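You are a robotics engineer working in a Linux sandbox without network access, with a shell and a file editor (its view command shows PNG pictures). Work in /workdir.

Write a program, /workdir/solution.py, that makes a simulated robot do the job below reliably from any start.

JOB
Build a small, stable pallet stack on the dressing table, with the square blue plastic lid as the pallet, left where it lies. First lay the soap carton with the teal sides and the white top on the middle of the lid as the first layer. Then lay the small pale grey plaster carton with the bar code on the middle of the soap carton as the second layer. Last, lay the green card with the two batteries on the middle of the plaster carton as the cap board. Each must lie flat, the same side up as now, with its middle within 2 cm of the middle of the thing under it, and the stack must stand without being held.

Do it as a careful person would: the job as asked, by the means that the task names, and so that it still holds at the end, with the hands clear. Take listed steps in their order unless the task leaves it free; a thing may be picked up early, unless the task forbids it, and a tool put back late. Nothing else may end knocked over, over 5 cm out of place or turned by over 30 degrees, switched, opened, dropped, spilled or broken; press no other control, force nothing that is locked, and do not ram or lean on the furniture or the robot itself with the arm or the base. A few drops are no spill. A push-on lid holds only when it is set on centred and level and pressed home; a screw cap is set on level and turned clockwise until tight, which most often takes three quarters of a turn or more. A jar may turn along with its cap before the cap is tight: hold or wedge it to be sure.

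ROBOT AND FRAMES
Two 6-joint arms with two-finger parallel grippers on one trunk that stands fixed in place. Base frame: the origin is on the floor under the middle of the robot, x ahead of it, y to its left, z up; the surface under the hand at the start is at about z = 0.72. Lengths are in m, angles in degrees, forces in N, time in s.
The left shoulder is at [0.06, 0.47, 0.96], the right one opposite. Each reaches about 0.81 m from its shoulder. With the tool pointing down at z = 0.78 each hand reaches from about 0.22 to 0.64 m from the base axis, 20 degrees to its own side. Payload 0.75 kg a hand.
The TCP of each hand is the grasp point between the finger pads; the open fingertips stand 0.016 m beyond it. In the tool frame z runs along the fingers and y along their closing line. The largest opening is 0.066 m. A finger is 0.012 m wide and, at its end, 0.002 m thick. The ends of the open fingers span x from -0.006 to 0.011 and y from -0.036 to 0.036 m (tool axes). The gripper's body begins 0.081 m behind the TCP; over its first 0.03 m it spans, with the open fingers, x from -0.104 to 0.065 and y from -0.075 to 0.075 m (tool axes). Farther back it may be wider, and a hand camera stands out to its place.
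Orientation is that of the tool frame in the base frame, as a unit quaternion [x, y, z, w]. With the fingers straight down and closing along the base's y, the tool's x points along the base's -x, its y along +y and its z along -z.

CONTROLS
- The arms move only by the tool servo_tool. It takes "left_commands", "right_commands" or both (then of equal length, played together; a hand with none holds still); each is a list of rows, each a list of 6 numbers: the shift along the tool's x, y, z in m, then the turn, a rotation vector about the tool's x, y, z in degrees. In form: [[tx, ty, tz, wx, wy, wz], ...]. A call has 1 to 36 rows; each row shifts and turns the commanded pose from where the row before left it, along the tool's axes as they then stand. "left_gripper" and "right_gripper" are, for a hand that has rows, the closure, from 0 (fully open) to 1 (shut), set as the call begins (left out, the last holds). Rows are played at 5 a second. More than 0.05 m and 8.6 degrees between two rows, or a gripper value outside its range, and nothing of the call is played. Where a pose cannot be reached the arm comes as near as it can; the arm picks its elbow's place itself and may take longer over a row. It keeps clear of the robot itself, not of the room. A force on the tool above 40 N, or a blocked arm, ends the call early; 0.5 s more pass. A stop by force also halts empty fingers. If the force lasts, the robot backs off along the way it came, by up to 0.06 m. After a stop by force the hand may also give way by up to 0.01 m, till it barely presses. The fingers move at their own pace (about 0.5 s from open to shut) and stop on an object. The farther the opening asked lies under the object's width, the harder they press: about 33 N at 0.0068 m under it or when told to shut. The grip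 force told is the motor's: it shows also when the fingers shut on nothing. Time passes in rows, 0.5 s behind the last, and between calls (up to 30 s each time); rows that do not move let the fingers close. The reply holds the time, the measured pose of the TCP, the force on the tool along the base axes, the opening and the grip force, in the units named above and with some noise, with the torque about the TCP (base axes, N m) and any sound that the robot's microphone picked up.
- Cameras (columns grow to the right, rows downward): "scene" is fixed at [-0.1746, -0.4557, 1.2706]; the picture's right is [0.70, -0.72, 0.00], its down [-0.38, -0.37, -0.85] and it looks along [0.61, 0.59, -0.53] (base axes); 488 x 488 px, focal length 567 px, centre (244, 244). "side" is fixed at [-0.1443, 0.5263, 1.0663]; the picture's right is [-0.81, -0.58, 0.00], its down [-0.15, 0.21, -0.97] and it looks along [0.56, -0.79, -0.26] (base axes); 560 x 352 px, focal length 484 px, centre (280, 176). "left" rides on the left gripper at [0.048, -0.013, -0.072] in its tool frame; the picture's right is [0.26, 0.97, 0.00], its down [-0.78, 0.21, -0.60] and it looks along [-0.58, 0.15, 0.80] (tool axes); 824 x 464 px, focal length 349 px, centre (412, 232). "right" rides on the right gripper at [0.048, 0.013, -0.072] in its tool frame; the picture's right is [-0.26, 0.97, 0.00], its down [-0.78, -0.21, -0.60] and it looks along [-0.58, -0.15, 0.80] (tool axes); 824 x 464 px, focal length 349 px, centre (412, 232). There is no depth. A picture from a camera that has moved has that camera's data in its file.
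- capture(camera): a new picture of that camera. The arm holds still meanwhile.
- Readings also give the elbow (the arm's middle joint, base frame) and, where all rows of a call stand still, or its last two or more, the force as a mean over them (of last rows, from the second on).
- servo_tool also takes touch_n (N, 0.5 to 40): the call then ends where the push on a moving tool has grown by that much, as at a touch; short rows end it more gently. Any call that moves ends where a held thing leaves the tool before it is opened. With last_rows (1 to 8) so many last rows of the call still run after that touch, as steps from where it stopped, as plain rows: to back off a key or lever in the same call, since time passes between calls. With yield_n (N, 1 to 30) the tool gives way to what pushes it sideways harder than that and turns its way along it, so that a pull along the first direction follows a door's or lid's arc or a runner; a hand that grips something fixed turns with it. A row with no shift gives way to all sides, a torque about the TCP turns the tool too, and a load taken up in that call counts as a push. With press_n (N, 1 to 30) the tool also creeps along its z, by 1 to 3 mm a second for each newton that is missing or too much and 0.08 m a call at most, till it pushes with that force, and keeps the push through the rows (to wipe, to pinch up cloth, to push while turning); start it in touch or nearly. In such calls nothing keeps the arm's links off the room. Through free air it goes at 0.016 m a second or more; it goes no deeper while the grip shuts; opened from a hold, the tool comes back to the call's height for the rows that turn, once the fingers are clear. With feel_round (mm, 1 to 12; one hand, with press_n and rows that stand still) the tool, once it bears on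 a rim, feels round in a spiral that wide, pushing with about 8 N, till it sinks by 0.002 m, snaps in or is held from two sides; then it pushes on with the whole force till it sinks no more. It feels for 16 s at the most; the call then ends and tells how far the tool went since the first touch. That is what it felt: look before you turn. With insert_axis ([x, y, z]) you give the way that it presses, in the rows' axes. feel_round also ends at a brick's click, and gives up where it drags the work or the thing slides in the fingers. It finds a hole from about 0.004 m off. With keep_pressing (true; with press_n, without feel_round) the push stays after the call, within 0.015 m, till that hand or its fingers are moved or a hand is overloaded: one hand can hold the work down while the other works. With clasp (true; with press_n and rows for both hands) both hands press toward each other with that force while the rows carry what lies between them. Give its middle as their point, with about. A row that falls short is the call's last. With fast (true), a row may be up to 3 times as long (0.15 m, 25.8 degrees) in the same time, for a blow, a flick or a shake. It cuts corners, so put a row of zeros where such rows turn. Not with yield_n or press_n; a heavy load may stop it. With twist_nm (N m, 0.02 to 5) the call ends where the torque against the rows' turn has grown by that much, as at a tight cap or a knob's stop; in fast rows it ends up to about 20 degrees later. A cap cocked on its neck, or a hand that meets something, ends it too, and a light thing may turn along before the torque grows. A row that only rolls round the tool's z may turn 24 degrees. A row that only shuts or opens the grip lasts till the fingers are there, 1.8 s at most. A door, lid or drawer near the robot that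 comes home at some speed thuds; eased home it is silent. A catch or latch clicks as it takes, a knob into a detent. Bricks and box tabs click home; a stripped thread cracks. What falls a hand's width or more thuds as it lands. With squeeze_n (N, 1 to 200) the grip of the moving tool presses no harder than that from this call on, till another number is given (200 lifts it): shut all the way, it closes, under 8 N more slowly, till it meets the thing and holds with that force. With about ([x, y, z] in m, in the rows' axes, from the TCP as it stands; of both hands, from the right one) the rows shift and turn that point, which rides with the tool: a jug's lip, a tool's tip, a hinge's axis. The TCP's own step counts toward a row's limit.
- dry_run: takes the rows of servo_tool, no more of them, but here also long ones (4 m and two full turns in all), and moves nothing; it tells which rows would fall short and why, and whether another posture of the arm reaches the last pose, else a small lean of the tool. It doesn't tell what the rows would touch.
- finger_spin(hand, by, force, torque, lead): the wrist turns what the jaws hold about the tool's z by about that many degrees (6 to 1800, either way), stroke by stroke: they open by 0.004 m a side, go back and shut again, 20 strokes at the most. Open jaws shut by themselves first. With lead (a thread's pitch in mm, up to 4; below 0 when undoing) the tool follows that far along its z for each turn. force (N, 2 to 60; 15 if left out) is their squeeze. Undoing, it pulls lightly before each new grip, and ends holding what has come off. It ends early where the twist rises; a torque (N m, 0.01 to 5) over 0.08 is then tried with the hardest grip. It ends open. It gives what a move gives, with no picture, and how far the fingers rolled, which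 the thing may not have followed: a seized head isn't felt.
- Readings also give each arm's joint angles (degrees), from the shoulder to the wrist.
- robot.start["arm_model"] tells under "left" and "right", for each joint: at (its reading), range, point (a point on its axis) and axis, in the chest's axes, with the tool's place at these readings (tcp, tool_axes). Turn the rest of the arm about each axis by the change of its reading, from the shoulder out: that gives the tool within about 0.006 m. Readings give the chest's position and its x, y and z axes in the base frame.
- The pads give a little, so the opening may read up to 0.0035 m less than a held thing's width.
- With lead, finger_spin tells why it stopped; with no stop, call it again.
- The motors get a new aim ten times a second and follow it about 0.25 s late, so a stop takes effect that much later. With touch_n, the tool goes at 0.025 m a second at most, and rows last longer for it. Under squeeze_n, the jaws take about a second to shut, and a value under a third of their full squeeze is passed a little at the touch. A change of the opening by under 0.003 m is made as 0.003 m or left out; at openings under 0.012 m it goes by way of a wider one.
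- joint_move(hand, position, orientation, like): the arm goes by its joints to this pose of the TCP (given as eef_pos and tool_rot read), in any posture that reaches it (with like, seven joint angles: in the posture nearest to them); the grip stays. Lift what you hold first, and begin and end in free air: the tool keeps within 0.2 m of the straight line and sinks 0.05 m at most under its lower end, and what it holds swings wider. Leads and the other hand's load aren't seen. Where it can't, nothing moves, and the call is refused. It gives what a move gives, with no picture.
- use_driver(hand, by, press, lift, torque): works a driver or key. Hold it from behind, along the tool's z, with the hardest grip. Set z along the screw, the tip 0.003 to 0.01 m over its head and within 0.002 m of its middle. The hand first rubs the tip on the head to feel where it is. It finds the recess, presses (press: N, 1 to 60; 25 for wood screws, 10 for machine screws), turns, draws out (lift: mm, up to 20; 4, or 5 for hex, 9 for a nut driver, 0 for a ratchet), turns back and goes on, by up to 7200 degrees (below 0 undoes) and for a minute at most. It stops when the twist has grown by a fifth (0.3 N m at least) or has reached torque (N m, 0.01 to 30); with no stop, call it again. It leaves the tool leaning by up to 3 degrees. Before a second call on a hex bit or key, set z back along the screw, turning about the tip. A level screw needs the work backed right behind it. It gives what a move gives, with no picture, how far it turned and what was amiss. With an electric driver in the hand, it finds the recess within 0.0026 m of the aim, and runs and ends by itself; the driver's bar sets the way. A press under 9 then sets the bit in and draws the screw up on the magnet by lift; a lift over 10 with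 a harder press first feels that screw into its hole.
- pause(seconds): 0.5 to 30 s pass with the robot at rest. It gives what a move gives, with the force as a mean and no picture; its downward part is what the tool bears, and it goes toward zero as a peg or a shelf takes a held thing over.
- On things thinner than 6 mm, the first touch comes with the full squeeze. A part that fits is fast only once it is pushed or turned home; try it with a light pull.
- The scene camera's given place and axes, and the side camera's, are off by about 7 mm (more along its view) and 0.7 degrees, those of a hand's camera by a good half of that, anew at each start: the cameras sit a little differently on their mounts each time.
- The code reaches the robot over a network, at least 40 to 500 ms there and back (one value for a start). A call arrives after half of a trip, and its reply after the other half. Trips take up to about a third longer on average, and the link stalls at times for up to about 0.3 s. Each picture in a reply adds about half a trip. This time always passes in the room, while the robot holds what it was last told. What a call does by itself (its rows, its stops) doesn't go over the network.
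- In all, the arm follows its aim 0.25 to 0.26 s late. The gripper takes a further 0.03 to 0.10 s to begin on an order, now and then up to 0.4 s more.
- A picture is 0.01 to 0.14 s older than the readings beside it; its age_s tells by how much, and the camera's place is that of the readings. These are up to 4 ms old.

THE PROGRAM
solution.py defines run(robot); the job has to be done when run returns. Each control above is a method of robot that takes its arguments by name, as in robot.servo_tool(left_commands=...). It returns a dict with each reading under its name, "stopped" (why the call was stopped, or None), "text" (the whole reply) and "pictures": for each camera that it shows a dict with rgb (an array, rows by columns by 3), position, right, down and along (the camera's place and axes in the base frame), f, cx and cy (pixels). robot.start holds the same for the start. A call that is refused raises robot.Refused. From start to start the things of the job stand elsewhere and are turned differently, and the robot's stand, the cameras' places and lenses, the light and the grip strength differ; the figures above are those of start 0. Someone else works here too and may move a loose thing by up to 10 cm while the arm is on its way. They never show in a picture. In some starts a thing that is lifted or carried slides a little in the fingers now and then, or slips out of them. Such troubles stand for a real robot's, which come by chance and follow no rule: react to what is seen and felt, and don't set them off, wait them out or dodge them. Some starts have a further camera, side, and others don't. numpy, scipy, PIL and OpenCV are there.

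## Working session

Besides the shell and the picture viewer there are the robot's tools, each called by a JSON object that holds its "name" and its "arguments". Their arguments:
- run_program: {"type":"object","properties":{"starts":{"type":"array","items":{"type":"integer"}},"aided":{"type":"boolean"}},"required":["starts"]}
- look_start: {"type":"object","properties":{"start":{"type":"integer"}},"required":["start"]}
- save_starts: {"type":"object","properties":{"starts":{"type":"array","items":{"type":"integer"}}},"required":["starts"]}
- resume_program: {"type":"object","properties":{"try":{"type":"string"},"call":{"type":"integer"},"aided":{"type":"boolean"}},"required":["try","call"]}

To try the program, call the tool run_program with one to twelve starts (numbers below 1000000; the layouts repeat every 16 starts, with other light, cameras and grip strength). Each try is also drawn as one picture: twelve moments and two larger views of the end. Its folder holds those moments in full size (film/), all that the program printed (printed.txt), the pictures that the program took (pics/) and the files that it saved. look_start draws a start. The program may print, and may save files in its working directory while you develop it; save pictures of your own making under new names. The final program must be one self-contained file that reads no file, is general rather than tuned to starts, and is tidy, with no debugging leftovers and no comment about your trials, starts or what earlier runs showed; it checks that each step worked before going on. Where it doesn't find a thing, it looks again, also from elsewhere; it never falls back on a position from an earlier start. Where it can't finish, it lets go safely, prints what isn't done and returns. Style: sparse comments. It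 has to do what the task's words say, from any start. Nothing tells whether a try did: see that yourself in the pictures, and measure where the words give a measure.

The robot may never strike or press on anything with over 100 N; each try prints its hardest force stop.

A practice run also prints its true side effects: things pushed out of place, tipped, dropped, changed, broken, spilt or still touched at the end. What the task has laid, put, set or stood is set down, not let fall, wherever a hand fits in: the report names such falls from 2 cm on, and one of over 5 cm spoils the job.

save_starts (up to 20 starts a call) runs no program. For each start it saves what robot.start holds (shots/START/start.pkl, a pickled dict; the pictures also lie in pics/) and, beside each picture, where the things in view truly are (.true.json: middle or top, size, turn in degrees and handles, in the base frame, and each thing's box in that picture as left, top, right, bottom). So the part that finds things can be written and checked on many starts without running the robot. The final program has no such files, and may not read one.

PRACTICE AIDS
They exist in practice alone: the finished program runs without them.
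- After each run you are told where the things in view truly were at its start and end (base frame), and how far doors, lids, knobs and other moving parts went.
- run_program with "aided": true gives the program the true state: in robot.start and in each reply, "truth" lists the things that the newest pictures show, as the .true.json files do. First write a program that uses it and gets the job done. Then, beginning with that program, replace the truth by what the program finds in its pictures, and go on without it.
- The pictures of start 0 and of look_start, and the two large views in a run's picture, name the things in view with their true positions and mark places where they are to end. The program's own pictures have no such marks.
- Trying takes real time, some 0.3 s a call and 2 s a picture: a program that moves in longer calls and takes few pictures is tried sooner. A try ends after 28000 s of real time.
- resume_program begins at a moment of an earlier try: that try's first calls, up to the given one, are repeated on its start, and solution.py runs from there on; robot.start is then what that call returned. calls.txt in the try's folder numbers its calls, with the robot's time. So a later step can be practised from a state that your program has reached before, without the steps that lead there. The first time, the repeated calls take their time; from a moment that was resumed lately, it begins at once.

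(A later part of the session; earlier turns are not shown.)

```bash
cd /workdir; cat dev/src/p5_plan.py dev/src/p6_job.py; cat dev/dbg.py
```

```text
# Planning

Grip = namedtuple("Grip", "width tip opening release squeeze")
GRIPS = {
    "soap": Grip(0.052, 0.010, OPEN, OPEN, 8),
    "plaster": Grip(0.047, 0.004, OPEN, OPEN, 6),
    "card": Grip(0.035, 0.004, 0.049, 0.052, 8),
}
RELAY_COST = 1.6
HOVER = 0.02


def grasps(name, leans=(0, -7, 7)):
    """Tool poses in the thing's frame, and what each costs."""
    shape, grip = SHAPES[name], GRIPS[name]
    yaws = (0, 180, 90, 270) if shape.size[0] < OPEN else (0, 180)
    yaw, tilt, lean = np.transpose(list(itertools.product(yaws, (0, 10, 20, 29, 37), leans)))
    G = down((0, 0, 0), yaw, tilt, lean)
    tips = apply(G, block((-0.006, 0.011, 2), (-grip.opening / 2, grip.opening / 2, 2), (0.016, 0.016, 1)))
    pad = apply(G, [(0.002, 0, 0.016 - (shape.height - grip.tip) / 2)])[:, 0]
    G[:, :3, 3] = np.c_[shape.handle[:2] - pad[:, :2], grip.tip - tips[..., 2].min(1)]
    return G, (tilt / 27) ** 2 + tilt / 60 + 0.025 * abs(lean) / shape.height * 0.15 + 3 * (yaw % 180 > 0)


def lookout(tool, name):
    """Where the hand's camera has the whole of a thing in view before it takes it."""
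    return backed(tool, 0.085, 0.04 if name == "card" else 0.025)


class Planner:
    """Chooses hands, grasps and resting places by their reach and by the room they leave."""

    def __init__(self, world):
        self.world, self.failures = world, {}

    def cost(self, arm, tools, name, floor):
        """What it costs to have the tool at these poses, with the thing's underside at a height."""
        world = self.world
        cost = arm.strain(world.reading(arm, tools)) + np.minimum(0.3 * arm.strain(world.reading(arm, lookout(tools, name))), 1)
        reached = np.isfinite(cost)
        points = apply(tools[reached], np.vstack(hand_parts(GRIPS[name].opening)))
        room, height = world.room_at(points), points[..., 2] - TABLE
        over = ramp(room, 0.01, -0.008) * ramp(height, 0.06, 0.04) + ramp(room, -0.005, -0.05) * ramp(height, 0.16, 0.11)
        cost[reached] += 2.5 * over.max(1, initial=0) + 5 * over.mean(1)
        for other, T in world.lying(name):
            if world.top(other) > floor + 0.002:
                cost[reached] += 8 * ramp(SHAPES[other].distance(T, points).min(1, initial=1), 0.016, 0) ** 2
        return cost

    def seat(self, name, support, yaw):
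        """The thing's pose on its support, turned against it. The card's heavy end is drawn in."""
        under = self.world.T[support]
        middle = [*SHAPES[support].centre(under)[:2], self.world.top(support)]
        return flat(middle, yaw_of(under) + yaw) @ pose(p=(-0.35 * SHAPES[name].handle[0], 0, 0))

    def seat_costs(self, arm, name, support, holds):
        """The soap lies level across the lid's rim on a diagonal; the others lie best along their support."""
        yaws = np.arange(0, 360, 15)
        askew = abs(wrap(yaws - 45, 90)) / 30 if support == "lid" else abs(wrap(yaws, 180)) / 110
        seats = self.seat(name, support, yaws)
        return yaws, askew + self.cost(arm, seats @ holds[:, None], name, self.world.top(support))

    def spots(self, name, support):
        """Free places on the table, with what it costs to go on from each to the support."""
        world, radius = self.world, SHAPES[name].radius
        points = GRID[::6, ::6][inside_by(world.ground)[::6, ::6] > 0.025]
        cramped = 3 * ramp(world.room_at(points), radius + 0.015, 0) + world.brink(points)
        for other, T in world.lying(name):
            cramped += 8 * ramp(SHAPES[other].distance(T, points), radius + 0.025, radius - 0.01) ** 2
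        cramped += 2 * norm(points[:, :2] - world.T[name][:2, 3], axis=1) + 4 * abs(points[:, 1])
        best = np.argsort(cramped)[:24]
        spots = flat(points[best, None], np.arange(0, 360, 30)).reshape(-1, 4, 4)
        cost = np.repeat(cramped[best] - cramped.min(), 12)
        if support:
            G, effort = grasps(name, [0])
            cost += RELAY_COST + np.min([
                (effort + self.seat_costs(arm, name, support, G)[1].min(1))[:, None] + self.cost(arm, spots @ G[:, None], name, TABLE)
                for arm in world.arms.values()], axis=(0, 1)).clip(0, 30)
        return spots, cost

    def destinations(self, arm, name, support, holds, starts, spots):
        """For each hold, the cost of each place: first the seats on the support, then the spots."""
        places, cost = spots[0], spots[1] + self.cost(arm, spots[0] @ holds[:, None], name, TABLE)
        yaws = []
        if support:
            yaws, seated = self.seat_costs(arm, name, support, holds)
            places, cost = np.vstack([self.seat(name, support, yaws), places]), np.hstack([seated, cost])
        roll = arm.joints(places @ holds[:, None])[..., 5] - arm.joints(starts)[:, None, 5]
        return yaws, cost + abs(roll) / 300

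    def pick(self, name, support):
        """The best hand and grasp, with a key to remember it by."""
        world, spots = self.world, self.spots(name, support)
        (G, effort), holds, options = grasps(name), grasps(name, [0])[0], []
        for arm in world.arms.values():
            onward = self.destinations(arm, name, support, holds, world.T[name] @ holds, spots)[1].min(1)
            cost = effort + self.cost(arm, world.T[name] @ G, name, world.T[name][2, 3]) + np.repeat(onward, len(G) // len(holds))
            options += [(c + self.failures.get((name, arm.name, i), 0), (name, arm.name, i)) for i, c in enumerate(cost)]
        cost, key = min(options)
        if cost > 25:
            raise GiveUp(f"neither hand can get at the {name}")
        return world.arms[key[1]], G[key[2]], key

    def place(self, support):
        """Where the held thing goes: a turn on the support, or else a pose on the table."""
        world = self.world
        arm, name, spots = world.holder, world.held, self.spots(world.held, support)
        yaws, cost = self.destinations(arm, name, support, self.carried()[None], world.tool(arm)[None], spots)
        best = cost[0].argmin()
        if not np.isfinite(cost[0, best]):
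            raise GiveUp(f"there is no place in reach for the {name}")
        return (yaws[best], None) if best < len(yaws) else (None, spots[0][best - len(yaws)])

    def carried(self):
        """The tool's pose over a level place for the held thing, so that its lowest corner just touches."""
        world, shape = self.world, SHAPES[self.world.held]
        G = inv(world.hold)
        yaw, pitch, lean = Rot.from_matrix(G[:3, :3] @ np.diag([-1, 1, -1])).as_euler("ZYX", degrees=True)
        G = down((0, 0, 0), yaw, np.clip(-pitch, -8, 38), lean)
        thing = G @ world.hold
        return shifted(G, -np.r_[shape.centre(thing)[:2], apply(thing, shape.hull)[:, 2].min()])

    def vantage(self, view, support, above):
        """A tool pose beside the support from which the held thing hides little of it."""
        world, arm = self.world, self.world.holder
        angle, distance, rise = block((0, 330, 12), (0.06, 0.12, 3), (0, 0.03, 2)).T
        tools = shifted(above, turn("Z", angle)[:, :, 0] * distance[:, None] + rise[:, None] * UP)
        view = view.without([])
        view.T = view.mount
        view.hide(apply(world.hold, SHAPES[world.held].hull))
        seen = sum(weight * np.minimum(shown(view, SHAPES[name], inv(tools) @ world.T[name]), 0.6)
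                   for name, weight in ((support, 9), ("lid", 1.5)))
        detour = norm(tools[:, :3, 3] - world.tool(arm)[:3, 3], axis=1) + distance + 2 * rise
        risk = 10 * np.maximum(self.headroom(arm, tools), 0) + 2 * world.brink(tools[:, :3, 3])
        cost = self.cost(arm, tools, world.held, world.top(support)) + 6 * detour + risk - seen
        return tools[cost.argmin()] if np.isfinite(cost.min()) else above

    def headroom(self, arm, tools):
        """How far the hand, with what it holds, must rise to pass clear of all that lies beneath."""
        world, parts = self.world, hand_parts(arm.gap)
        if world.holder is arm:
            parts += (apply(world.hold, SHAPES[world.held].points),)
        points = apply(tools, np.vstack(parts))
        room = world.room_at(points)
        floor = TABLE + HOVER + 0.04 * ramp(room, 0.01, -0.01) + 0.1 * ramp(room, -0.015, -0.06)
        for name, T in world.lying():
            beside = SHAPES[name].distance(T, points * (1, 1, 0) + T[2, 3] * UP)
            floor = np.maximum(floor, world.top(name) + HOVER - 1.5 * np.maximum(beside - 0.02, 0))
        return (floor - points[..., 2]).max(-1)

    def route(self, arm, goal):
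        """Tool poses to the goal: well above things with an empty hand, low with a full one."""
        start = self.world.tool(arm)
        poses = np.vstack([[start], arm.path(start, goal)])
        rise = self.headroom(arm, poses)
        if self.world.holder is arm:
            rise = np.maximum(rise, -np.minimum(*(norm(poses[:, :2, 3] - end[:2, 3], axis=1) for end in (start, goal))))
        else:
            rise = np.maximum(rise + 0.03, 0)
        poses = shifted(poses, rise[:, None] * UP)
        return np.vstack([arm.path(start, poses[0]), poses[1:], arm.path(poses[-1], goal)])


# The job

class Setback(Exception):
    """A step went wrong; the job goes on from what can be seen."""


class GiveUp(Exception):
    """The job can't be finished."""


class Job:
    def __init__(self, robot):
        self.robot = robot
        self.arms = {name: Arm(robot, name) for name in ("left", "right")}
        self.world = World(robot, self.arms)
        self.planner = Planner(self.world)
        self.laid = dict.fromkeys(STACK, 0)
        self.active = None

    def check(self, arm, done, trouble):
        if self.world.holder is arm and arm.gap < GRIPS[self.world.held].width - 0.008:
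            raise Setback(f"the {self.world.held} slipped out")
        if not done:
            raise Setback(trouble)

    def travel(self, arm, goal):
        self.active = arm
        self.check(arm, arm.follow(self.world.reading(arm, self.planner.route(arm, goal))), "the arm was stopped")

    def settle(self, arm, goal, tolerance):
        self.check(arm, arm.settle(self.world.reading(arm, goal), tolerance), "the hand did not get there")

    def withdraw(self, arm, distance):
        return arm.go(backed(arm.T, distance), step=0.008)

    def park(self, *arms):
        for arm in arms:
            home = down((0.3, 0.36 * arm.side, 0.97), -30 * arm.side)
            if differ(self.world.tool(arm), home, 0.05, 20):
                self.travel(arm, home)

    def other(self, arm):
        return next(other for other in self.arms.values() if other is not arm)

    def see(self, camera, name):
        view = self.world.look(camera)
        return view.seen.get(name) or self.world.find(view, name)

    def viewpoints(self):
        """Yields cameras to look with, moving the hands out of the way and then over the table."""
        yield from self.world.fixed
        self.park(*self.arms.values())
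        yield from self.world.fixed
        for x, y, z, yaw in ((0.3, 0.08, 0.95, 0), (0.28, 0.28, 0.95, 0), (0.43, 0.12, 0.94, -50), (0.42, 0.3, 0.95, 20)):
            for arm in self.arms.values():
                self.park(self.other(arm))
                self.travel(arm, down((x, y * arm.side, z), yaw * arm.side))
                yield arm.name

    def locate(self, views=()):
        """Looks from one place after another until no thing is missing."""
        world, seen = self.world, []
        for view in itertools.chain(views, map(world.look, self.viewpoints())):
            seen.append(view)
            for name in STACK:
                if name in world.missing:
                    world.find(view, name)
            if not world.missing and len(seen) >= len(views):
                return seen
        raise GiveUp(f"the {' and the '.join(sorted(world.missing))} could not be found")

    def survey(self):
        world, pictures = self.world, self.robot.start["pictures"]
        views = self.locate([world.look(camera, pictures[camera]) for camera in world.fixed + list(self.arms)])
        for view in views:
            for name in STACK:
                if name not in view.seen:
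                    world.track(view, name)
        world.map_table(views)

    def in_place(self, name):
        world, support = self.world, STACK[STACK.index(name) - 1]
        if name == world.held or {name, support} & world.missing or world.beneath(name, world.T[name]) != support:
            return False
        offset = SHAPES[name].centre(world.T[name]) - SHAPES[support].centre(world.T[support])
        strict = self.laid[name] < 3 and not any(world.beneath(other, T) == name for other, T in world.lying())
        return norm(offset[:2]) < (0.014 if strict else 0.018) and tilt_of(world.T[name]) < 9

    def next_move(self):
        """The next thing to move and what it goes on: nothing, if it is merely in the way."""
        world = self.world
        for support, name in zip(STACK, STACK[1:]):
            if not self.in_place(name):
                pile = {name, support}
                for other, T in sorted(world.lying(name), key=lambda item: item[1][2, 3]):
                    if world.beneath(other, T) in pile:
                        pile.add(other)
                pile -= {name, support}
                return (max(pile, key=world.top), None) if pile else (name, support)
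        return None

    def confirm(self, camera, name, expected, distance):
        if not self.see(camera, name):
            self.world.missing.add(name)
            raise Setback(f"the {name} is not where it was")
        if differ(self.world.T[name], expected, distance, 15):
            raise Setback(f"the {name} has moved")

    def close_in(self, arm, name, aim, play):
        """Brings the tool to a pose in a thing's frame, looking again until it is there within some play."""
        world = self.world
        for _ in range(4):
            self.settle(arm, world.T[name] @ aim, 0.003)
            self.confirm(arm.name, name, world.T[name], 0.01)
            if (abs(inv(world.T[name] @ aim) @ world.tool(arm))[:3, 3] < play).all():
                return

    def pick_up(self, name, support):
        world, grip = self.world, GRIPS[name]
        arm, grasp, key = self.planner.pick(name, support)
        self.planner.failures[key] = self.planner.failures.get(key, 0) + 0.5
        self.park(self.other(arm))
        self.travel(arm, lookout(world.T[name] @ grasp, name))
        if abs(arm.gap - grip.opening) > 0.002:
            arm.grip(grip.opening)
        self.confirm(arm.name, name, world.T[name], 0.025)
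        self.check(arm, np.isfinite(arm.strain(world.reading(arm, world.T[name] @ grasp))), "it is out of reach")
        width = grip.width if abs(grasp[1, 1]) > 0.7 else SHAPES[name].size[0]
        self.close_in(arm, name, backed(grasp, SHAPES[name].height - grip.tip + 0.014), (0.005, (grip.opening - width) / 4, 0.005))
        self.close_in(arm, name, grasp, (0.004, 0.0035, 0.003))
        arm.grip(0, squeeze_n=grip.squeeze)
        self.check(arm, abs(arm.gap - width) < 0.005, f"the fingers missed the {name}")
        world.take(arm, name)
        self.check(arm, arm.go(shifted(arm.T, HOVER * UP), step=0.007), "the lift was stopped")

    def watch(self, camera, support):
        """Looks at the support; if it is seen to have gone, looks for it."""
        world = self.world
        view = world.look(camera)
        if support and view.seen[support] is False:
            world.missing.add(support)
            if not (world.find(view, support) or any(self.see(camera, support) for camera in world.fixed)):
                raise Setback(f"the {support} is not where it was")
        return view.seen.get(support)

    def put_down(self, support):
        world, planner = self.world, self.planner
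        arm, name = world.holder, world.held
        view = world.look(arm.name)
        yaw, spot = planner.place(support)
        support = support if spot is None else None

        def goal(height):
            return shifted((planner.seat(name, support, yaw) if support else spot) @ planner.carried(), height * UP)

        if support:
            planned = world.T[support]
            self.travel(arm, planner.vantage(view, support, goal(HOVER)))
            any(self.watch(camera, support) for camera in [arm.name] + world.fixed)
            self.check(arm, not differ(world.T[support], planned, 0.025, 15), f"the {support} has moved")
            self.check(arm, self.next_move() == (name, support), "the stack has changed")
        self.travel(arm, goal(HOVER))
        self.settle(arm, goal(HOVER), 0.005)
        planned = goal(0)
        for camera in (arm.name, "scene") if support else (arm.name,):
            self.watch(camera, support)
        self.check(arm, not differ(goal(0), planned, 0.015, 15), "the place has moved")
        self.settle(arm, goal(0.008), 0.003)
        self.lower(arm, goal(0)[2, 3])
        world.look(arm.name)
        self.let_go(arm)
        self.laid[name] += bool(support)
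        self.travel(arm, lookout(planned, name))
        if not self.see(arm.name, name):
            world.missing.add(name)

    def lower(self, arm, height):
        """Goes down in small steps until the held thing bears, about at the tool's expected height."""
        aim, stalled = arm.T, 0
        while True:
            before, aim = arm.T[2, 3], shifted(aim, -0.003 * UP)
            self.check(arm, arm.follow(aim[None], free=False), "setting down was stopped")
            stalled = stalled + 1 if before - arm.T[2, 3] < 0.0013 else 0
            above = self.world.tool(arm)[2, 3] - height
            if stalled and above < 0.003 * stalled:
                return
            self.check(arm, stalled < 4 and above > -0.009, "the place is not as high as it was")

    def let_go(self, arm):
        name = self.world.held
        arm.relax()
        self.world.release()
        arm.grip(GRIPS[name].release if arm.gap < GRIPS[name].width + 0.005 else OPEN)
        self.withdraw(arm, SHAPES[name].height + 0.012)

    def recover(self):
        """Gets the working hand clear after a setback."""
        world, arm = self.world, self.active
        if world.held and arm.gap < GRIPS[world.held].width - 0.008:
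            lost = world.held
            world.release()
            world.missing.add(lost)
            arm.go(shifted(arm.T, 0.04 * UP), step=0.01)
            arm.grip(OPEN)
        if world.held:
            arm.go(shifted(arm.T, np.clip(self.planner.headroom(arm, world.tool(arm)), 0.005, 0.04) * UP), step=0.007)
        elif arm:
            if arm.gap < OPEN - 0.003:
                arm.grip(min(arm.gap + 0.014, OPEN))
            self.withdraw(arm, np.clip(self.planner.headroom(arm, world.tool(arm)) + 0.03, 0, 0.08))
            view = world.look(arm.name)
            for name in STACK:
                if name in world.missing and name in world.T:
                    world.find(view, name)

    def step(self):
        """Does the next thing that is needed. Returns whether the stack is finished."""
        world = self.world
        if world.ground is None:
            self.survey()
        elif world.held:
            name, support = self.next_move() if not world.missing else (None, None)
            self.put_down(support if name == world.held else None)
        elif world.missing:
            self.locate()
        elif self.next_move():
            self.pick_up(*self.next_move())
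        else:
            self.park(*self.arms.values())
            verdicts = [world.look(camera).seen[STACK[-1]] for camera in world.fixed]
            if False in verdicts and True not in verdicts:
                world.missing.add(STACK[-1])
            return not self.next_move()
        return False

    def build(self):
        for _ in range(45):
            try:
                if self.step():
                    return
            except Setback as setback:
                print(f"Setback: {setback}.")
                self.recover()
        raise GiveUp("too many tries failed")

    def stand_down(self):
        """Sets down whatever is held and takes the hands clear."""
        world = self.world
        with contextlib.suppress(Setback, GiveUp, self.robot.Refused):
            if world.held:
                self.put_down(None)
        with contextlib.suppress(Setback, self.robot.Refused):
            if world.held:
                arm, T = world.holder, world.tool(world.holder) @ world.hold
                drop = apply(T, SHAPES[world.held].hull)[:, 2].min() - world.top(world.beneath(world.held, T))
                with contextlib.suppress(Setback):
                    self.lower(arm, world.tool(arm)[2, 3] - drop)
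                self.let_go(arm)
            self.park(*self.arms.values())


def run(robot):
    job = Job(robot)
    try:
        job.build()
        print("Done: the soap, the plaster and the card are stacked on the lid.")
    except (GiveUp, robot.Refused) as reason:
        job.stand_down()
        undone = [name for name in STACK[1:] if not job.in_place(name)]
        print(f"Not done, because {reason}. Not known to be in place: {', '.join(undone) or 'nothing'}.")


# ---- practice-only logging ----
import pickle, sys, time, traceback
NOSIDE, DROPS = False, 0
_N = {'food box lid': 'lid', 'soap box': 'soap', 'plaster box': 'plaster', 'battery pack': 'card'}
_W = []; _SUP = [None]; _F = open('notes.txt', 'w'); _L = []; _TR = {}; _Q = {}; _run = run; _cnt = [0]
np.set_printoptions(precision=1, suppress=True, linewidth=200)
def _p(*a): _F.write(' '.join(map(str, a)) + '\n'); _F.flush()
def _who():
    f = sys._getframe(2); names = []
    while f:
        if f.f_code.co_name in ('pick_up', 'put_down', 'close_in', 'survey', 'locate', 'recover', 'lower', 'let_go', 'park', 'travel', 'settle', 'stand_down') : names.append(f.f_code.co_name[:4] + (str(f.f_lineno - f.f_code.co_firstlineno) if '_' in f.f_code.co_name else ''))
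        f = f.f_back
    return '.'.join(dict.fromkeys(names[::-1]))
class _Robot:
    def __init__(s, r):
        s.rng = np.random.default_rng(int(abs(r.start['left_eef_pos'][0]) * 1e4)); s.drops = DROPS; s.victim = s.rng.choice(STACK[1:])
        if NOSIDE: r.start['pictures'].pop('side', None)
        s.r = r; s.start = r.start; s.Refused = r.Refused; s.learn(r.start); _L.append(('start', r.start))
    def learn(s, r):
        for t in r.get('truth') or []:
            if t['name'] in _N: _TR[_N[t['name']]] = t
    def servo_tool(s, **k):
        w = _W[0] if _W else None
        if s.drops and w and w.held == s.victim and 'trav' in _who() and _SUP[0]:
            key = w.holder.name + '_commands'; T = w.tool(w.holder); ok = []
            for i, row in enumerate(k[key]):
                T = T @ pose(Rot.from_rotvec(row[3:], degrees=True).as_matrix(), row[:3])
                if norm((T @ w.hold)[:2, 3] - w.T['lid'][:2, 3]) < s.__dict__.setdefault('dist', s.rng.uniform(0.015, 0.09)): ok.append(i)
            if ok:
                s.drops -= 1; _print('FORCED DROP', w.held, 'at %.0f mm' % (s.dist * 1e3)); _p('FORCED DROP', w.held, s.dist)
                s.r.servo_tool(**{key: k[key][:ok[0] + 1]}); g = w.holder.name + '_gripper'
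                s.r.servo_tool(**{key: [[0] * 6] * 3, g: 0.0}); r = s.r.servo_tool(**{key: [[0] * 6] * 3, g: 1.0}); r['stopped'] = 'forced'
                _L.append(('servo', k, r)); _cnt[0] += 1; return r
        r = s.r.servo_tool(**k); _L.append(('servo', k, r)); _cnt[0] += 1
        if r['stopped']: _p('   STOP', _who(), r['stopped'][:110])
        return r
    def capture(s, **k):
        r = s.r.capture(**k); s.learn(r); _L.append(('capture', k, r)); _cnt[0] += 1; return r
_best = best_fit
def best_fit(view, shape, starts):
    f = _best(view, shape, starts); k = next(k for k, s in SHAPES.items() if s is shape)
    if k not in _Q or f.quality > _Q[k].quality: _Q[k] = f
    return f
def _err(w, k):
    if k not in w.T or k not in _TR or 'lid' not in w.T or 'lid' not in _TR: return ' ' * 10
    ref = 'lid'
    e = (SHAPES[k].centre(w.T[k]) - SHAPES[ref].centre(w.T[ref]) - _TR[k]['centre'] + _TR[ref]['centre']) * 1e3
    return ' %3.0f%3.0f%3.0f' % tuple(e) if k != 'lid' else ''
_look = World.look
def look(w, camera, picture=None):
    _W[:] = [w]; _Q.clear(); v = _look(w, camera, picture); s = '%3d %-14s %s' % (_cnt[0], _who()[:14], camera[:2])
    for k in STACK:
        s += ' |' + ('H' if k == w.held else '') + {None: '-', True: '+', False: 'x'}[v.seen.get(k)] + ('%.2f/%.1f' % (_Q[k].quality, _Q[k].shown) if k in _Q else '') + (_err(w, k) if _TR else '')
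    if w.held: s += ' hold %s %.0f' % (SHAPES[w.held].centre(w.hold) * 1e3, np.degrees(np.arcsin(w.hold[0, 2])))
    _p(s)
    _L.append(('state', _cnt[0], camera, _who(), {k: inv(w.eye(v)) @ T for k, T in w.T.items()}, dict(v.seen), {k: T.copy() for k, T in w.T.items()}, dict(_TR)))
    return v
World.look = look
_find = World.find
def find(w, v, name, *a):
    r = _find(w, v, name, *a); _p('     find', name, v.camera, r, (w.T[name][:3, 3] * 1e3).round() if r else ''); return r
World.find = find
_pick = Planner.pick
def pick(s, name, support):
    t = time.time(); arm, G, key = _pick(s, name, support)
    _p('PICK', name, '->', support, arm.name, Rot.from_matrix(G[:3, :3] @ np.diag([-1, 1, -1])).as_euler('ZYX', degrees=True).round(), 'cost %.1f' % s.cost(arm, (s.world.T[name] @ G)[None], name, s.world.T[name][2, 3])[0], '%.1fs' % (time.time() - t)); return arm, G, key
Planner.pick = pick
_place = Planner.place
def place(s, support):
    r = _place(s, support); _SUP[0] = r[1] is None; _p('PLACE', support, r[0], '' if r[1] is None else (r[1][:3, 3] * 1e3, yaw_of(r[1]))); return r
Planner.place = place
_follow = Arm.follow
def follow(a, poses, free=True):
    r = _follow(a, poses, free); f = _L[-1][2][a.name + '_force']
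    _p('        %3d mv %-18s n%d err %s F%.0f gap %.1f' % (_cnt[0], _who()[:18], len(poses), (a.T[:3, 3] - poses[-1][:3, 3]) * 1e3, norm(f), a.gap * 1e3)); return r
Arm.follow = follow
_print = print
def print(*a): _p('!!', *a); _print(*a)
def run(robot):
    t = time.time()
    try: _run(_Robot(robot))
    except Exception: _p(traceback.format_exc()); _print(traceback.format_exc())
    _print('calls', _cnt[0], 'real %.0fs' % (time.time() - t))
    pickle.dump(_L, open('log.pkl', 'wb'))
```

```bash
cd /workdir; ls runs | tail -15; for s in 114 117 120 123; do echo "== $s"; grep -n -B8 -A3 -E '^!! Setback: (the arm was stopped|it is out of reach|the hand did not get there)' runs/011_start$s/notes.txt | cut -c1-200; done
```

```text
010_start109
010_start110
010_start111
011_start112
011_start113
011_start114
011_start115
011_start116
011_start117
011_start118
011_start119
011_start120
011_start121
011_start122
011_start123
== 114
37- 33 pick12.clos5   ri |- |+0.98/0.8  -0  0 -0 |+0.97/0.4   1 -1 -1 |-  -1  0 -1
38-         35 mv pick16             n3 err [-1.5 -2.4 -9.7] F13 gap 51.8
39- 36 put_3          ri |- |H+0.98/0.7   1 -1 -0 |+0.98/0.4   1 -1 -1 |-  -1  0 -1 hold [ 3.9 -0.   7.7] 0
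40-PLACE lid 45 
41-         37 mv put_12.trav        n10 err [ 1.7 -1.5  0.3] F20 gap 51.8
42- 38 put_13         ri |+0.89/0.4 |H+0.91/0.7   4 -2 -1 |+1.04/0.4   2 -1 -1 |-  -1 -0 -1 hold [ 3.9 -0.1  7.7] 0
43-FORCED DROP soap 0.06498731430462157
44-         39 mv put_16.trav        n7 err [63.  -0.8  0.3] F6 gap 52.1
45:!! Setback: the arm was stopped.
46-         40 mv reco               n1 err [ 2.7  2.7 12.9] F17 gap 52.1
47- 41 put_3          ri |+0.95/0.3 |H+0.97/0.7   0 -1 -2 |+0.88/0.4  -1 -2 -1 |-  -5 -1 -1 hold [ 5.2  1.7 30.1] 8
48-PLACE lid 45 
== 117
35- 32 pick11.clos5   ri |- |+1.05/0.8  -1 -1 -0 |+0.99/0.6   0 -1 -1 |-   0  0 -1
36-         33 mv pick12.clos4.sett  n4 err [ 0.7 -2.4  0.3] F23 gap 66.0
37- 34 pick12.clos5   ri |- |+1.01/0.8  -1 -1 -0 |+0.94/0.4   1 -1 -1 |-   0  0 -1
38-         36 mv pick16             n3 err [ -3.3  -3.6 -12.6] F25 gap 51.8
39- 37 put_3          ri |- |H+0.99/0.7  -2  0 -0 |+0.96/0.4   1 -1 -1 |-   0  0 -1 hold [ 2. -0.  9.] -9
40-PLACE lid 45 
41-FORCED DROP soap 0.07059556982919504
42-         38 mv put_12.trav        n13 err [-36.8 105.8   1.2] F17 gap 51.8
43:!! Setback: the arm was stopped.
44-         39 mv reco               n1 err [ 3.6  4.4 14.2] F16 gap 51.8
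45- 40 put_3          ri |- |H+0.73/0.7  -3 -2 -2 |+1.05/0.6  -2 -2 -1 |-  -2 -1 -1 hold [ 6.1  0.9 33.2] -11
46-PLACE lid 45 
== 120
106-!! Setback: the plaster slipped out.
107-        102 mv reco               n5 err [ 0.  -0.1 11.8] F9 gap 0.0
108-        104 mv reco               n1 err [0.1 0.1 0.4] F14 gap 65.9
109-105 reco           ri |+0.92/0.4 |+0.94/0.8  -0 -1 -1 |+0.82/0.6   4 -0 -6 |-  -2  1 -1
110-PICK plaster -> soap right [ 90. -10.   0.] cost 0.1 1.1s
111-        106 mv pick5.trav         n18 err [ 1.9  5.  16.7] F12 gap 65.9
112-107 pick8          ri |- |+0.85/0.3  -0 -1 -0 |x0.37/0.8   3 -0 -6 |-  -2  1 -1
113-     find plaster right True [458. -53. 722.]
114:!! Setback: it is out of reach.
115-        108 mv reco               n1 err [-0.2 -0.2 -0.6] F12 gap 65.9
116-109 reco           ri |- |+0.86/0.3  -0 -1 -1 |+1.00/0.9   1  0 -4 |-  -2  1 -1
117-PICK plaster -> soap right [ 90. -20.   0.] cost 0.0 1.2s
== 123
24-!! Setback: the soap slipped out.
25-         18 mv reco               n5 err [-1.   3.1 15.1] F10 gap 0.0
26-         20 mv reco               n1 err [0.2 0.2 0.5] F5 gap 66.1
27- 21 reco           ri |+0.78/0.6 |+1.05/0.5   0 -0 -0 |+0.97/0.7  -0  1 -1 |+0.93/0.3   1 -0 -1
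28-PICK soap -> lid right [0. 0. 0.] cost 0.0 0.5s
29-         22 mv pick5.trav         n6 err [0.6 0.6 7.5] F25 gap 66.1
30- 23 pick8          ri |+1.10/0.5 |+0.96/1.0   1 -1 -0 |+1.00/0.4  -0  1 -1 |-   2 -0 -1
31-         24 mv pick11.clos4.sett  n6 err [ 1.8  2.8 19.4] F20 gap 66.1
32:!! Setback: the hand did not get there.
33-         25 mv reco               n3 err [ 1.4 -0.3  3. ] F11 gap 66.1
34- 26 reco           ri |+1.14/0.6 |+1.00/0.9   0 -0 -0 |+1.02/0.6  -0  1 -1 |-   2 -0 -1
35-PICK soap -> lid right [180.   0.   0.] cost 0.0 0.8s
```

```bash
cd /workdir; ls runs/011_start118 runs/011_start118/film; grep -n -A40 'FORCED DROP' runs/011_start118/notes.txt | cut -c1-200 | head -70
```

```text
runs/011_start118:
calls.txt
film
film.png
log.pkl
notes.txt
pics
printed.txt
solution.py

runs/011_start118/film:
00_0s.png
01_54s.png
02_96s.png
03_136s.png
04_204s.png
05_272s.png
06_352s.png
07_447s.png
08_531s.png
09_574s.png
10_614s.png
11_668s.png
102:FORCED DROP plaster 0.04753471230185176
103-        104 mv put_16.trav        n9 err [ 0.9 41.9  3.6] F14 gap 0.0
104-!! Setback: the plaster slipped out.
105-        105 mv reco               n5 err [ 1.3  1.  14.6] F9 gap 0.0
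106-        107 mv reco               n1 err [0.1 0.2 0.4] F8 gap 66.0
107-108 reco           ri |- |+0.83/0.4  -0  0 -0 |-   3 -8-14 |-  -0 -0 -1
108-     find plaster right False 
109-109 loca           sc |+0.80/0.6 |+0.99/1.0   0 -0 -1 |+0.67/0.5   2 -5-15 |+1.03/1.0   0 -1 -1
110-PICK plaster -> soap right [90.  0.  0.] cost 3.3 1.3s
111-        111 mv pick5.trav         n21 err [ 1.3  4.  13.6] F18 gap 66.0
112-112 pick8          ri |- |+1.02/0.5   0 -0 -1 |-0.54/0.5   2 -5-15 |-   0 -1 -1
113-     find plaster right False 
114-!! Setback: the plaster is not where it was.
115-        113 mv reco               n1 err [0.2 0.3 0.1] F14 gap 66.0
116-114 reco           ri |-0.36/0.3 |+1.02/0.5   0 -0 -1 |-0.50/0.5   2 -5-15 |-   0 -1 -1
117-     find plaster right False 
118-115 loca           sc |+0.79/0.5 |+0.97/1.0   1 -1 -1 |-0.57/0.3   2 -5-15 |+1.03/1.0   1 -1 -1
119-     find plaster scene False 
120-        117 mv loca.park.trav     n17 err [0.4 0.7 7. ] F14 gap 66.0
121-118 loca           sc |+0.79/0.5 |+0.97/1.0   1 -1 -1 |+0.67/0.5   2 -5-15 |+1.03/1.0   1 -1 -1
122-PICK plaster -> soap right [-90. -10.   0.] cost 2.8 1.1s
123-        121 mv pick5.trav         n25 err [2.9 0.8 5.1] F30 gap 66.0
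124-122 pick8          ri |+1.00/0.3 |+0.76/1.0   1 -1 -1 |-0.57/0.7   1 -5-15 |+0.87/1.0   0 -1 -1
125-     find plaster right False 
126-!! Setback: the plaster is not where it was.
127-        123 mv reco               n1 err [0.1 0.3 0.1] F25 gap 66.0
128-124 reco           ri |x0.44/0.5 |+0.78/1.0   1 -1 -1 |-0.47/0.7   1 -5-15 |+0.90/1.0   0 -1 -1
129-     find plaster right False 
130-125 loca           sc |+0.79/0.5 |+0.99/1.0   1 -1 -1 |+0.65/0.5   1 -5-15 |+1.03/1.0   1 -1 -1
131-PICK plaster -> soap right [90.  0.  0.] cost 3.1 1.2s
132-        127 mv pick5.trav         n39 err [-3.   2.1  2.9] F12 gap 66.0
133-128 pick8          ri |- |+1.02/0.6   1 -1 -1 |-0.59/0.5   1 -5-15 |-   1 -1 -1
134-     find plaster right False 
135-!! Setback: the plaster is not where it was.
136-        129 mv reco               n1 err [ 0.1 -0.2  0.7] F13 gap 66.0
137-130 reco           ri |-0.33/0.3 |+1.00/0.6   1 -1 -1 |-0.58/0.5   1 -5-15 |-   1 -1 -1
138-     find plaster right False 
139-131 loca           sc |+0.81/0.5 |+0.98/1.0   1 -2 -1 |-0.57/0.3   2 -6-15 |+1.03/1.0   1 -2 -1
140-     find plaster scene False 
141-        133 mv loca.park.trav     n17 err [0.1 1.1 4.7] F15 gap 66.0
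142-134 loca           sc |+0.79/0.5 |+0.98/1.0   2 -2 -1 |+0.66/0.5   2 -6-15 |+1.04/1.0   1 -2 -1
```

View /workdir/runs/011_start118/film.png

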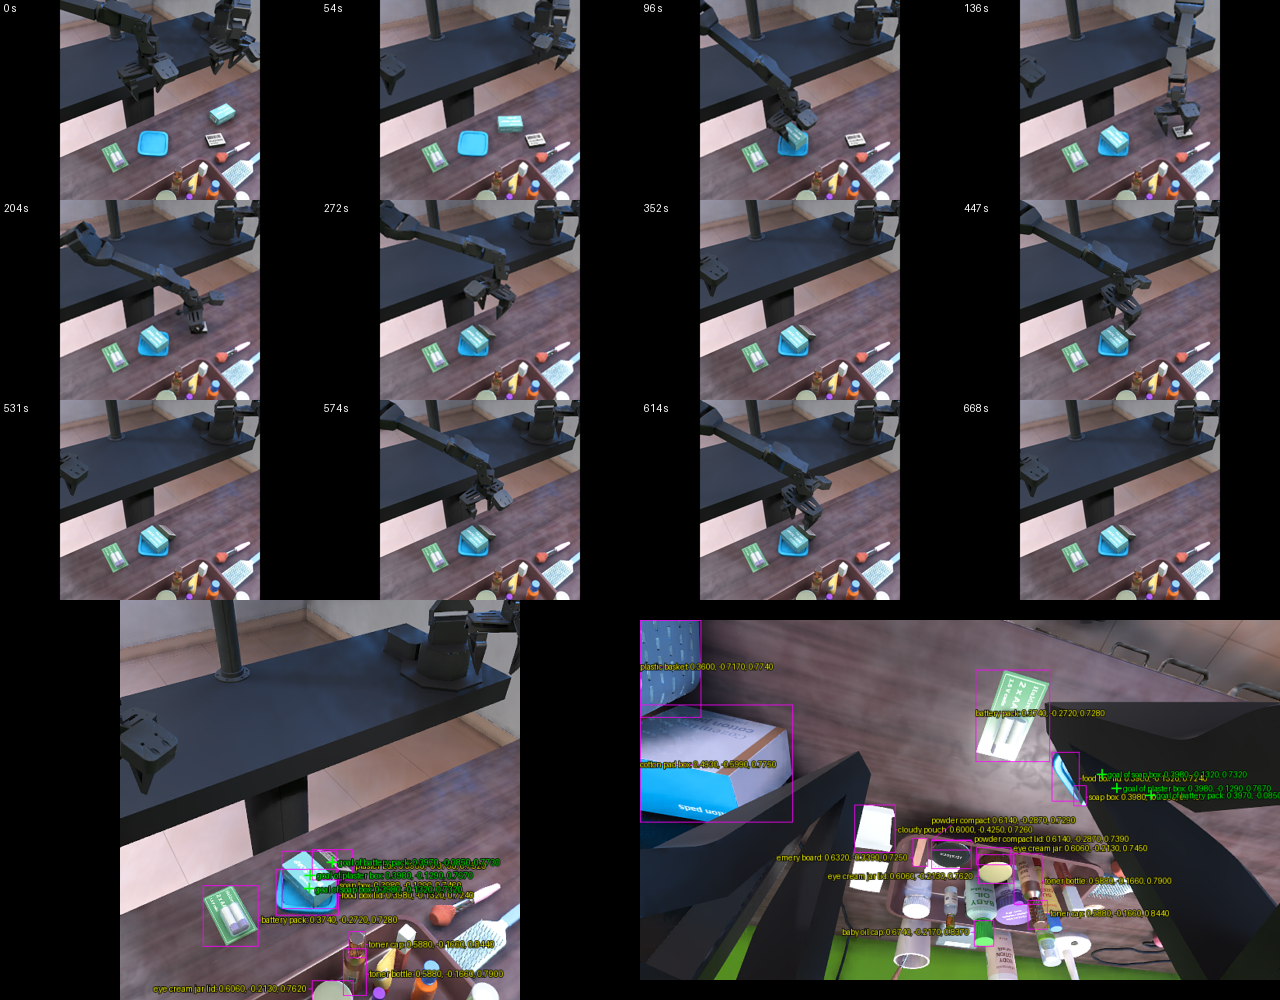

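```bash
cd /workdir; sed -n 18,48p runs/011_start123/notes.txt | cut -c1-200; cat dev/calls.py; cat dev/over.py; python3 dev/calls.py 011_start123 22 24 25; ls runs/011_start118/pics | head -80 | tr '\n' ' '
```

```text
 13 put_3          ri |- |H+1.00/0.8  -1  0 -1 |+1.00/0.7   0 -0 -1 |-   2 -1 -0 hold [ 7.4  0.3 13.7] -19
PLACE lid 315 
         15 mv put_12.trav        n26 err [-0.5 -0.6 -2.3] F30 gap 53.2
 16 put_13         ri |+1.05/0.3 |H+0.89/0.8   1  1 -0 |-  -0  0 -1 |-   2 -0 -0 hold [ 7.4  0.3 13.5] -20
FORCED DROP soap 0.04439377238779685
         17 mv put_16.trav        n5 err [ 1.4 36.2  4.9] F12 gap 0.0
!! Setback: the soap slipped out.
         18 mv reco               n5 err [-1.   3.1 15.1] F10 gap 0.0
         20 mv reco               n1 err [0.2 0.2 0.5] F5 gap 66.1
 21 reco           ri |+0.78/0.6 |+1.05/0.5   0 -0 -0 |+0.97/0.7  -0  1 -1 |+0.93/0.3   1 -0 -1
PICK soap -> lid right [0. 0. 0.] cost 0.0 0.5s
         22 mv pick5.trav         n6 err [0.6 0.6 7.5] F25 gap 66.1
 23 pick8          ri |+1.10/0.5 |+0.96/1.0   1 -1 -0 |+1.00/0.4  -0  1 -1 |-   2 -0 -1
         24 mv pick11.clos4.sett  n6 err [ 1.8  2.8 19.4] F20 gap 66.1
!! Setback: the hand did not get there.
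         25 mv reco               n3 err [ 1.4 -0.3  3. ] F11 gap 66.1
 26 reco           ri |+1.14/0.6 |+1.00/0.9   0 -0 -0 |+1.02/0.6  -0  1 -1 |-   2 -0 -1
PICK soap -> lid right [180.   0.   0.] cost 0.0 0.8s
         28 mv pick5.trav         n38 err [-1.6  0.3  1.9] F14 gap 66.1
 29 pick8          ri |+1.14/0.4 |+1.03/1.0   0 -0 -0 |+0.93/1.0  -1  1 -1 |-   2 -0 -1
         30 mv pick11.clos4.sett  n5 err [0.8 2.3 8.8] F9 gap 66.1
         31 mv pick11.clos4.sett  n1 err [0.2 1.  3.8] F13 gap 66.1
         32 mv pick11.clos4.sett  n1 err [-0.1  0.6  0.9] F24 gap 66.1
 33 pick11.clos5   ri |- |+1.02/0.9   0 -0 -0 |+0.96/0.5  -0  1 -1 |-   2 -0 -1
         34 mv pick12.clos4.sett  n4 err [-0.2  0.2  1.7] F8 gap 66.1
 35 pick12.clos5   ri |- |+0.97/0.9   0 -0 -0 |-  -0  1 -1 |-   2 -0 -1
         37 mv pick16             n3 err [-0.2  1.6  0.6] F25 gap 51.7
 38 put_3          ri |- |H+1.03/0.8  -1 -1 -1 |+0.93/0.4  -0  1 -1 |-   2 -0 -1 hold [2.8 0.1 6.8] 0
PLACE lid 315 
         39 mv put_12.trav        n10 err [-1.6 -0.6 -2.6] F23 gap 51.7
 40 put_13         ri |+1.07/0.5 |H+0.95/0.8  -0 -3 -1 |-  -0  1 -1 |-   2 -0 -1 hold [2.9 0.1 6.7] 0
import pickle,sys,numpy as np
np.set_printoptions(precision=3,suppress=True,linewidth=200)
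L=pickle.load(open(f'runs/{sys.argv[1]}/log.pkl','rb'))
C=[e for e in L if e[0] in('servo','capture')]
for i in map(int,sys.argv[2:]):
    k,kw,r=C[i-1]
    if k!='servo': print(i,k,kw); continue
    h='left' if 'left_commands' in kw else 'right'
    rows=np.array(kw[h+'_commands'])
    print(i,h,len(rows),'rows',{a:b for a,b in kw.items() if 'commands' not in a},'t',r['time'],'pos',r[h+'_eef_pos'],'q',r[h+'_joint angles'], 'F',r[h+'_force'])
    print('   ',' | '.join(l for l in r['text'].split('\n') if not any(l.startswith(p) for p in('left_','right_','chest','time')))[:600])
import sys,pickle,glob
sys.path.insert(0,'dev')
from final import *
tiles=[];cache={}
for a in sys.argv[1:]:
    run,call=a.split(':'); call=int(call)
    if run not in cache: cache={run:pickle.load(open(glob.glob(f'runs/*{run}/log.pkl')[-1] if '_' not in run else f'runs/{run}/log.pkl','rb'))}
    L=cache[run]
    st=[e for e in L if e[0]=='state' and e[1]==call][-1]
    cam=st[2]
    pic=[e for e in L if e[0] in('servo','capture')][call-1][2]['pictures'][cam]
    im=np.ascontiguousarray(pic['rgb'][...,::-1]).copy(); v=View(cam,pic); v.T=np.eye(4)
    for k,T in st[4].items():
        uv,n,w,f=(x[0] for x in outline(v,SHAPES[k],T[None]))
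        col={True:(0,255,0),False:(0,0,255),None:(0,255,255)}[st[5].get(k)]
        for p in uv[f]:
            if abs(p).max()<3000: cv2.circle(im,tuple(np.int32(p*16)),24,col,-1,cv2.LINE_AA,4)
    if im.shape[1]==824: im=im[:,112:712] if len(sys.argv)>3 else im
    s=400/im.shape[0] if len(sys.argv)>3 else 1
    im=cv2.resize(im,None,fx=s,fy=s,interpolation=cv2.INTER_AREA); cv2.putText(im,a,(5,20),0,0.6,(255,0,255),2); tiles.append(im)
W=max(t.shape[1] for t in tiles);H=max(t.shape[0] for t in tiles); c=3 if len(tiles)>4 else 2 if len(tiles)>1 else 1
tiles=[np.pad(t,((0,H-t.shape[0]),(0,W-t.shape[1]),(0,0))) for t in tiles]; tiles+=[tiles[0]*0]*(-len(tiles)%c)
cv2.imwrite('dev/o.png',np.vstack([np.hstack(tiles[i:i+c]) for i in range(0,len(tiles),c)]))
22 right 14 rows {} t 68.7 pos [0.3465, -0.026, 0.8478] q [58.3, 40.8, 0.0, 68.8, -3.1, 69.1, 83.0] F [11.8, 22.5, -2.0]
    right joints allow a turn about the tool's z of: [90.0, -250.0]
24 right 6 rows {} t 71.3 pos [0.37, -0.0357, 0.8113] q [55.5, 44.4, 0.0, 69.6, -2.8, 64.0, 80.2] F [-11.0, -16.7, 3.3]
    right joints allow a turn about the tool's z of: [90.0, -250.0]
25 right 4 rows {} t 72.8 pos [0.3704, -0.0361, 0.8321] q [55.5, 42.2, 0.0, 69.4, -3.1, 65.9, 80.2] F [-2.8, -4.1, -9.3]
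    right joints allow a turn about the tool's z of: [90.0, -250.0]
000_left.json 000_left.png 000_right.json 000_right.png 000_scene.json 000_scene.png 000_side.json 000_side.png 007_left.json 007_left.png 009_left.json 009_left.png 013_left.json 013_left.png 016_left.json 016_left.png 020_left.json 020_left.png 024_left.json 024_left.png 030_left.json 030_left.png 038_right.json 038_right.png 041_right.json 041_right.png 043_right.json 043_right.png 047_right.json 047_right.png 051_right.json 051_right.png 055_right.json 055_right.png 056_scene.json 056_scene.png 063_right.json 063_right.png 070_right.json 070_right.png 077_left.json 077_left.png 080_left.json 080_left.png 082_left.json 082_left.png 086_left.json 086_left.png 088_left.json 088_left.png 090_left.json 090_left.png 094_left.json 094_left.png 097_left.json 097_left.png 104_left.json 104_left.png 109_left.json 109_left.png 116_right.json 116_right.png 118_right.json 118_right.png 120_right.json 120_right.png 124_right.json 124_right.png 126_right.json 126_right.png 134_right.json 134_right.png 135_scene.json 135_scene.png 138_right.json 138_right.png 141_right.json 141_right.png 142_scene.json 142_scene.png 
```

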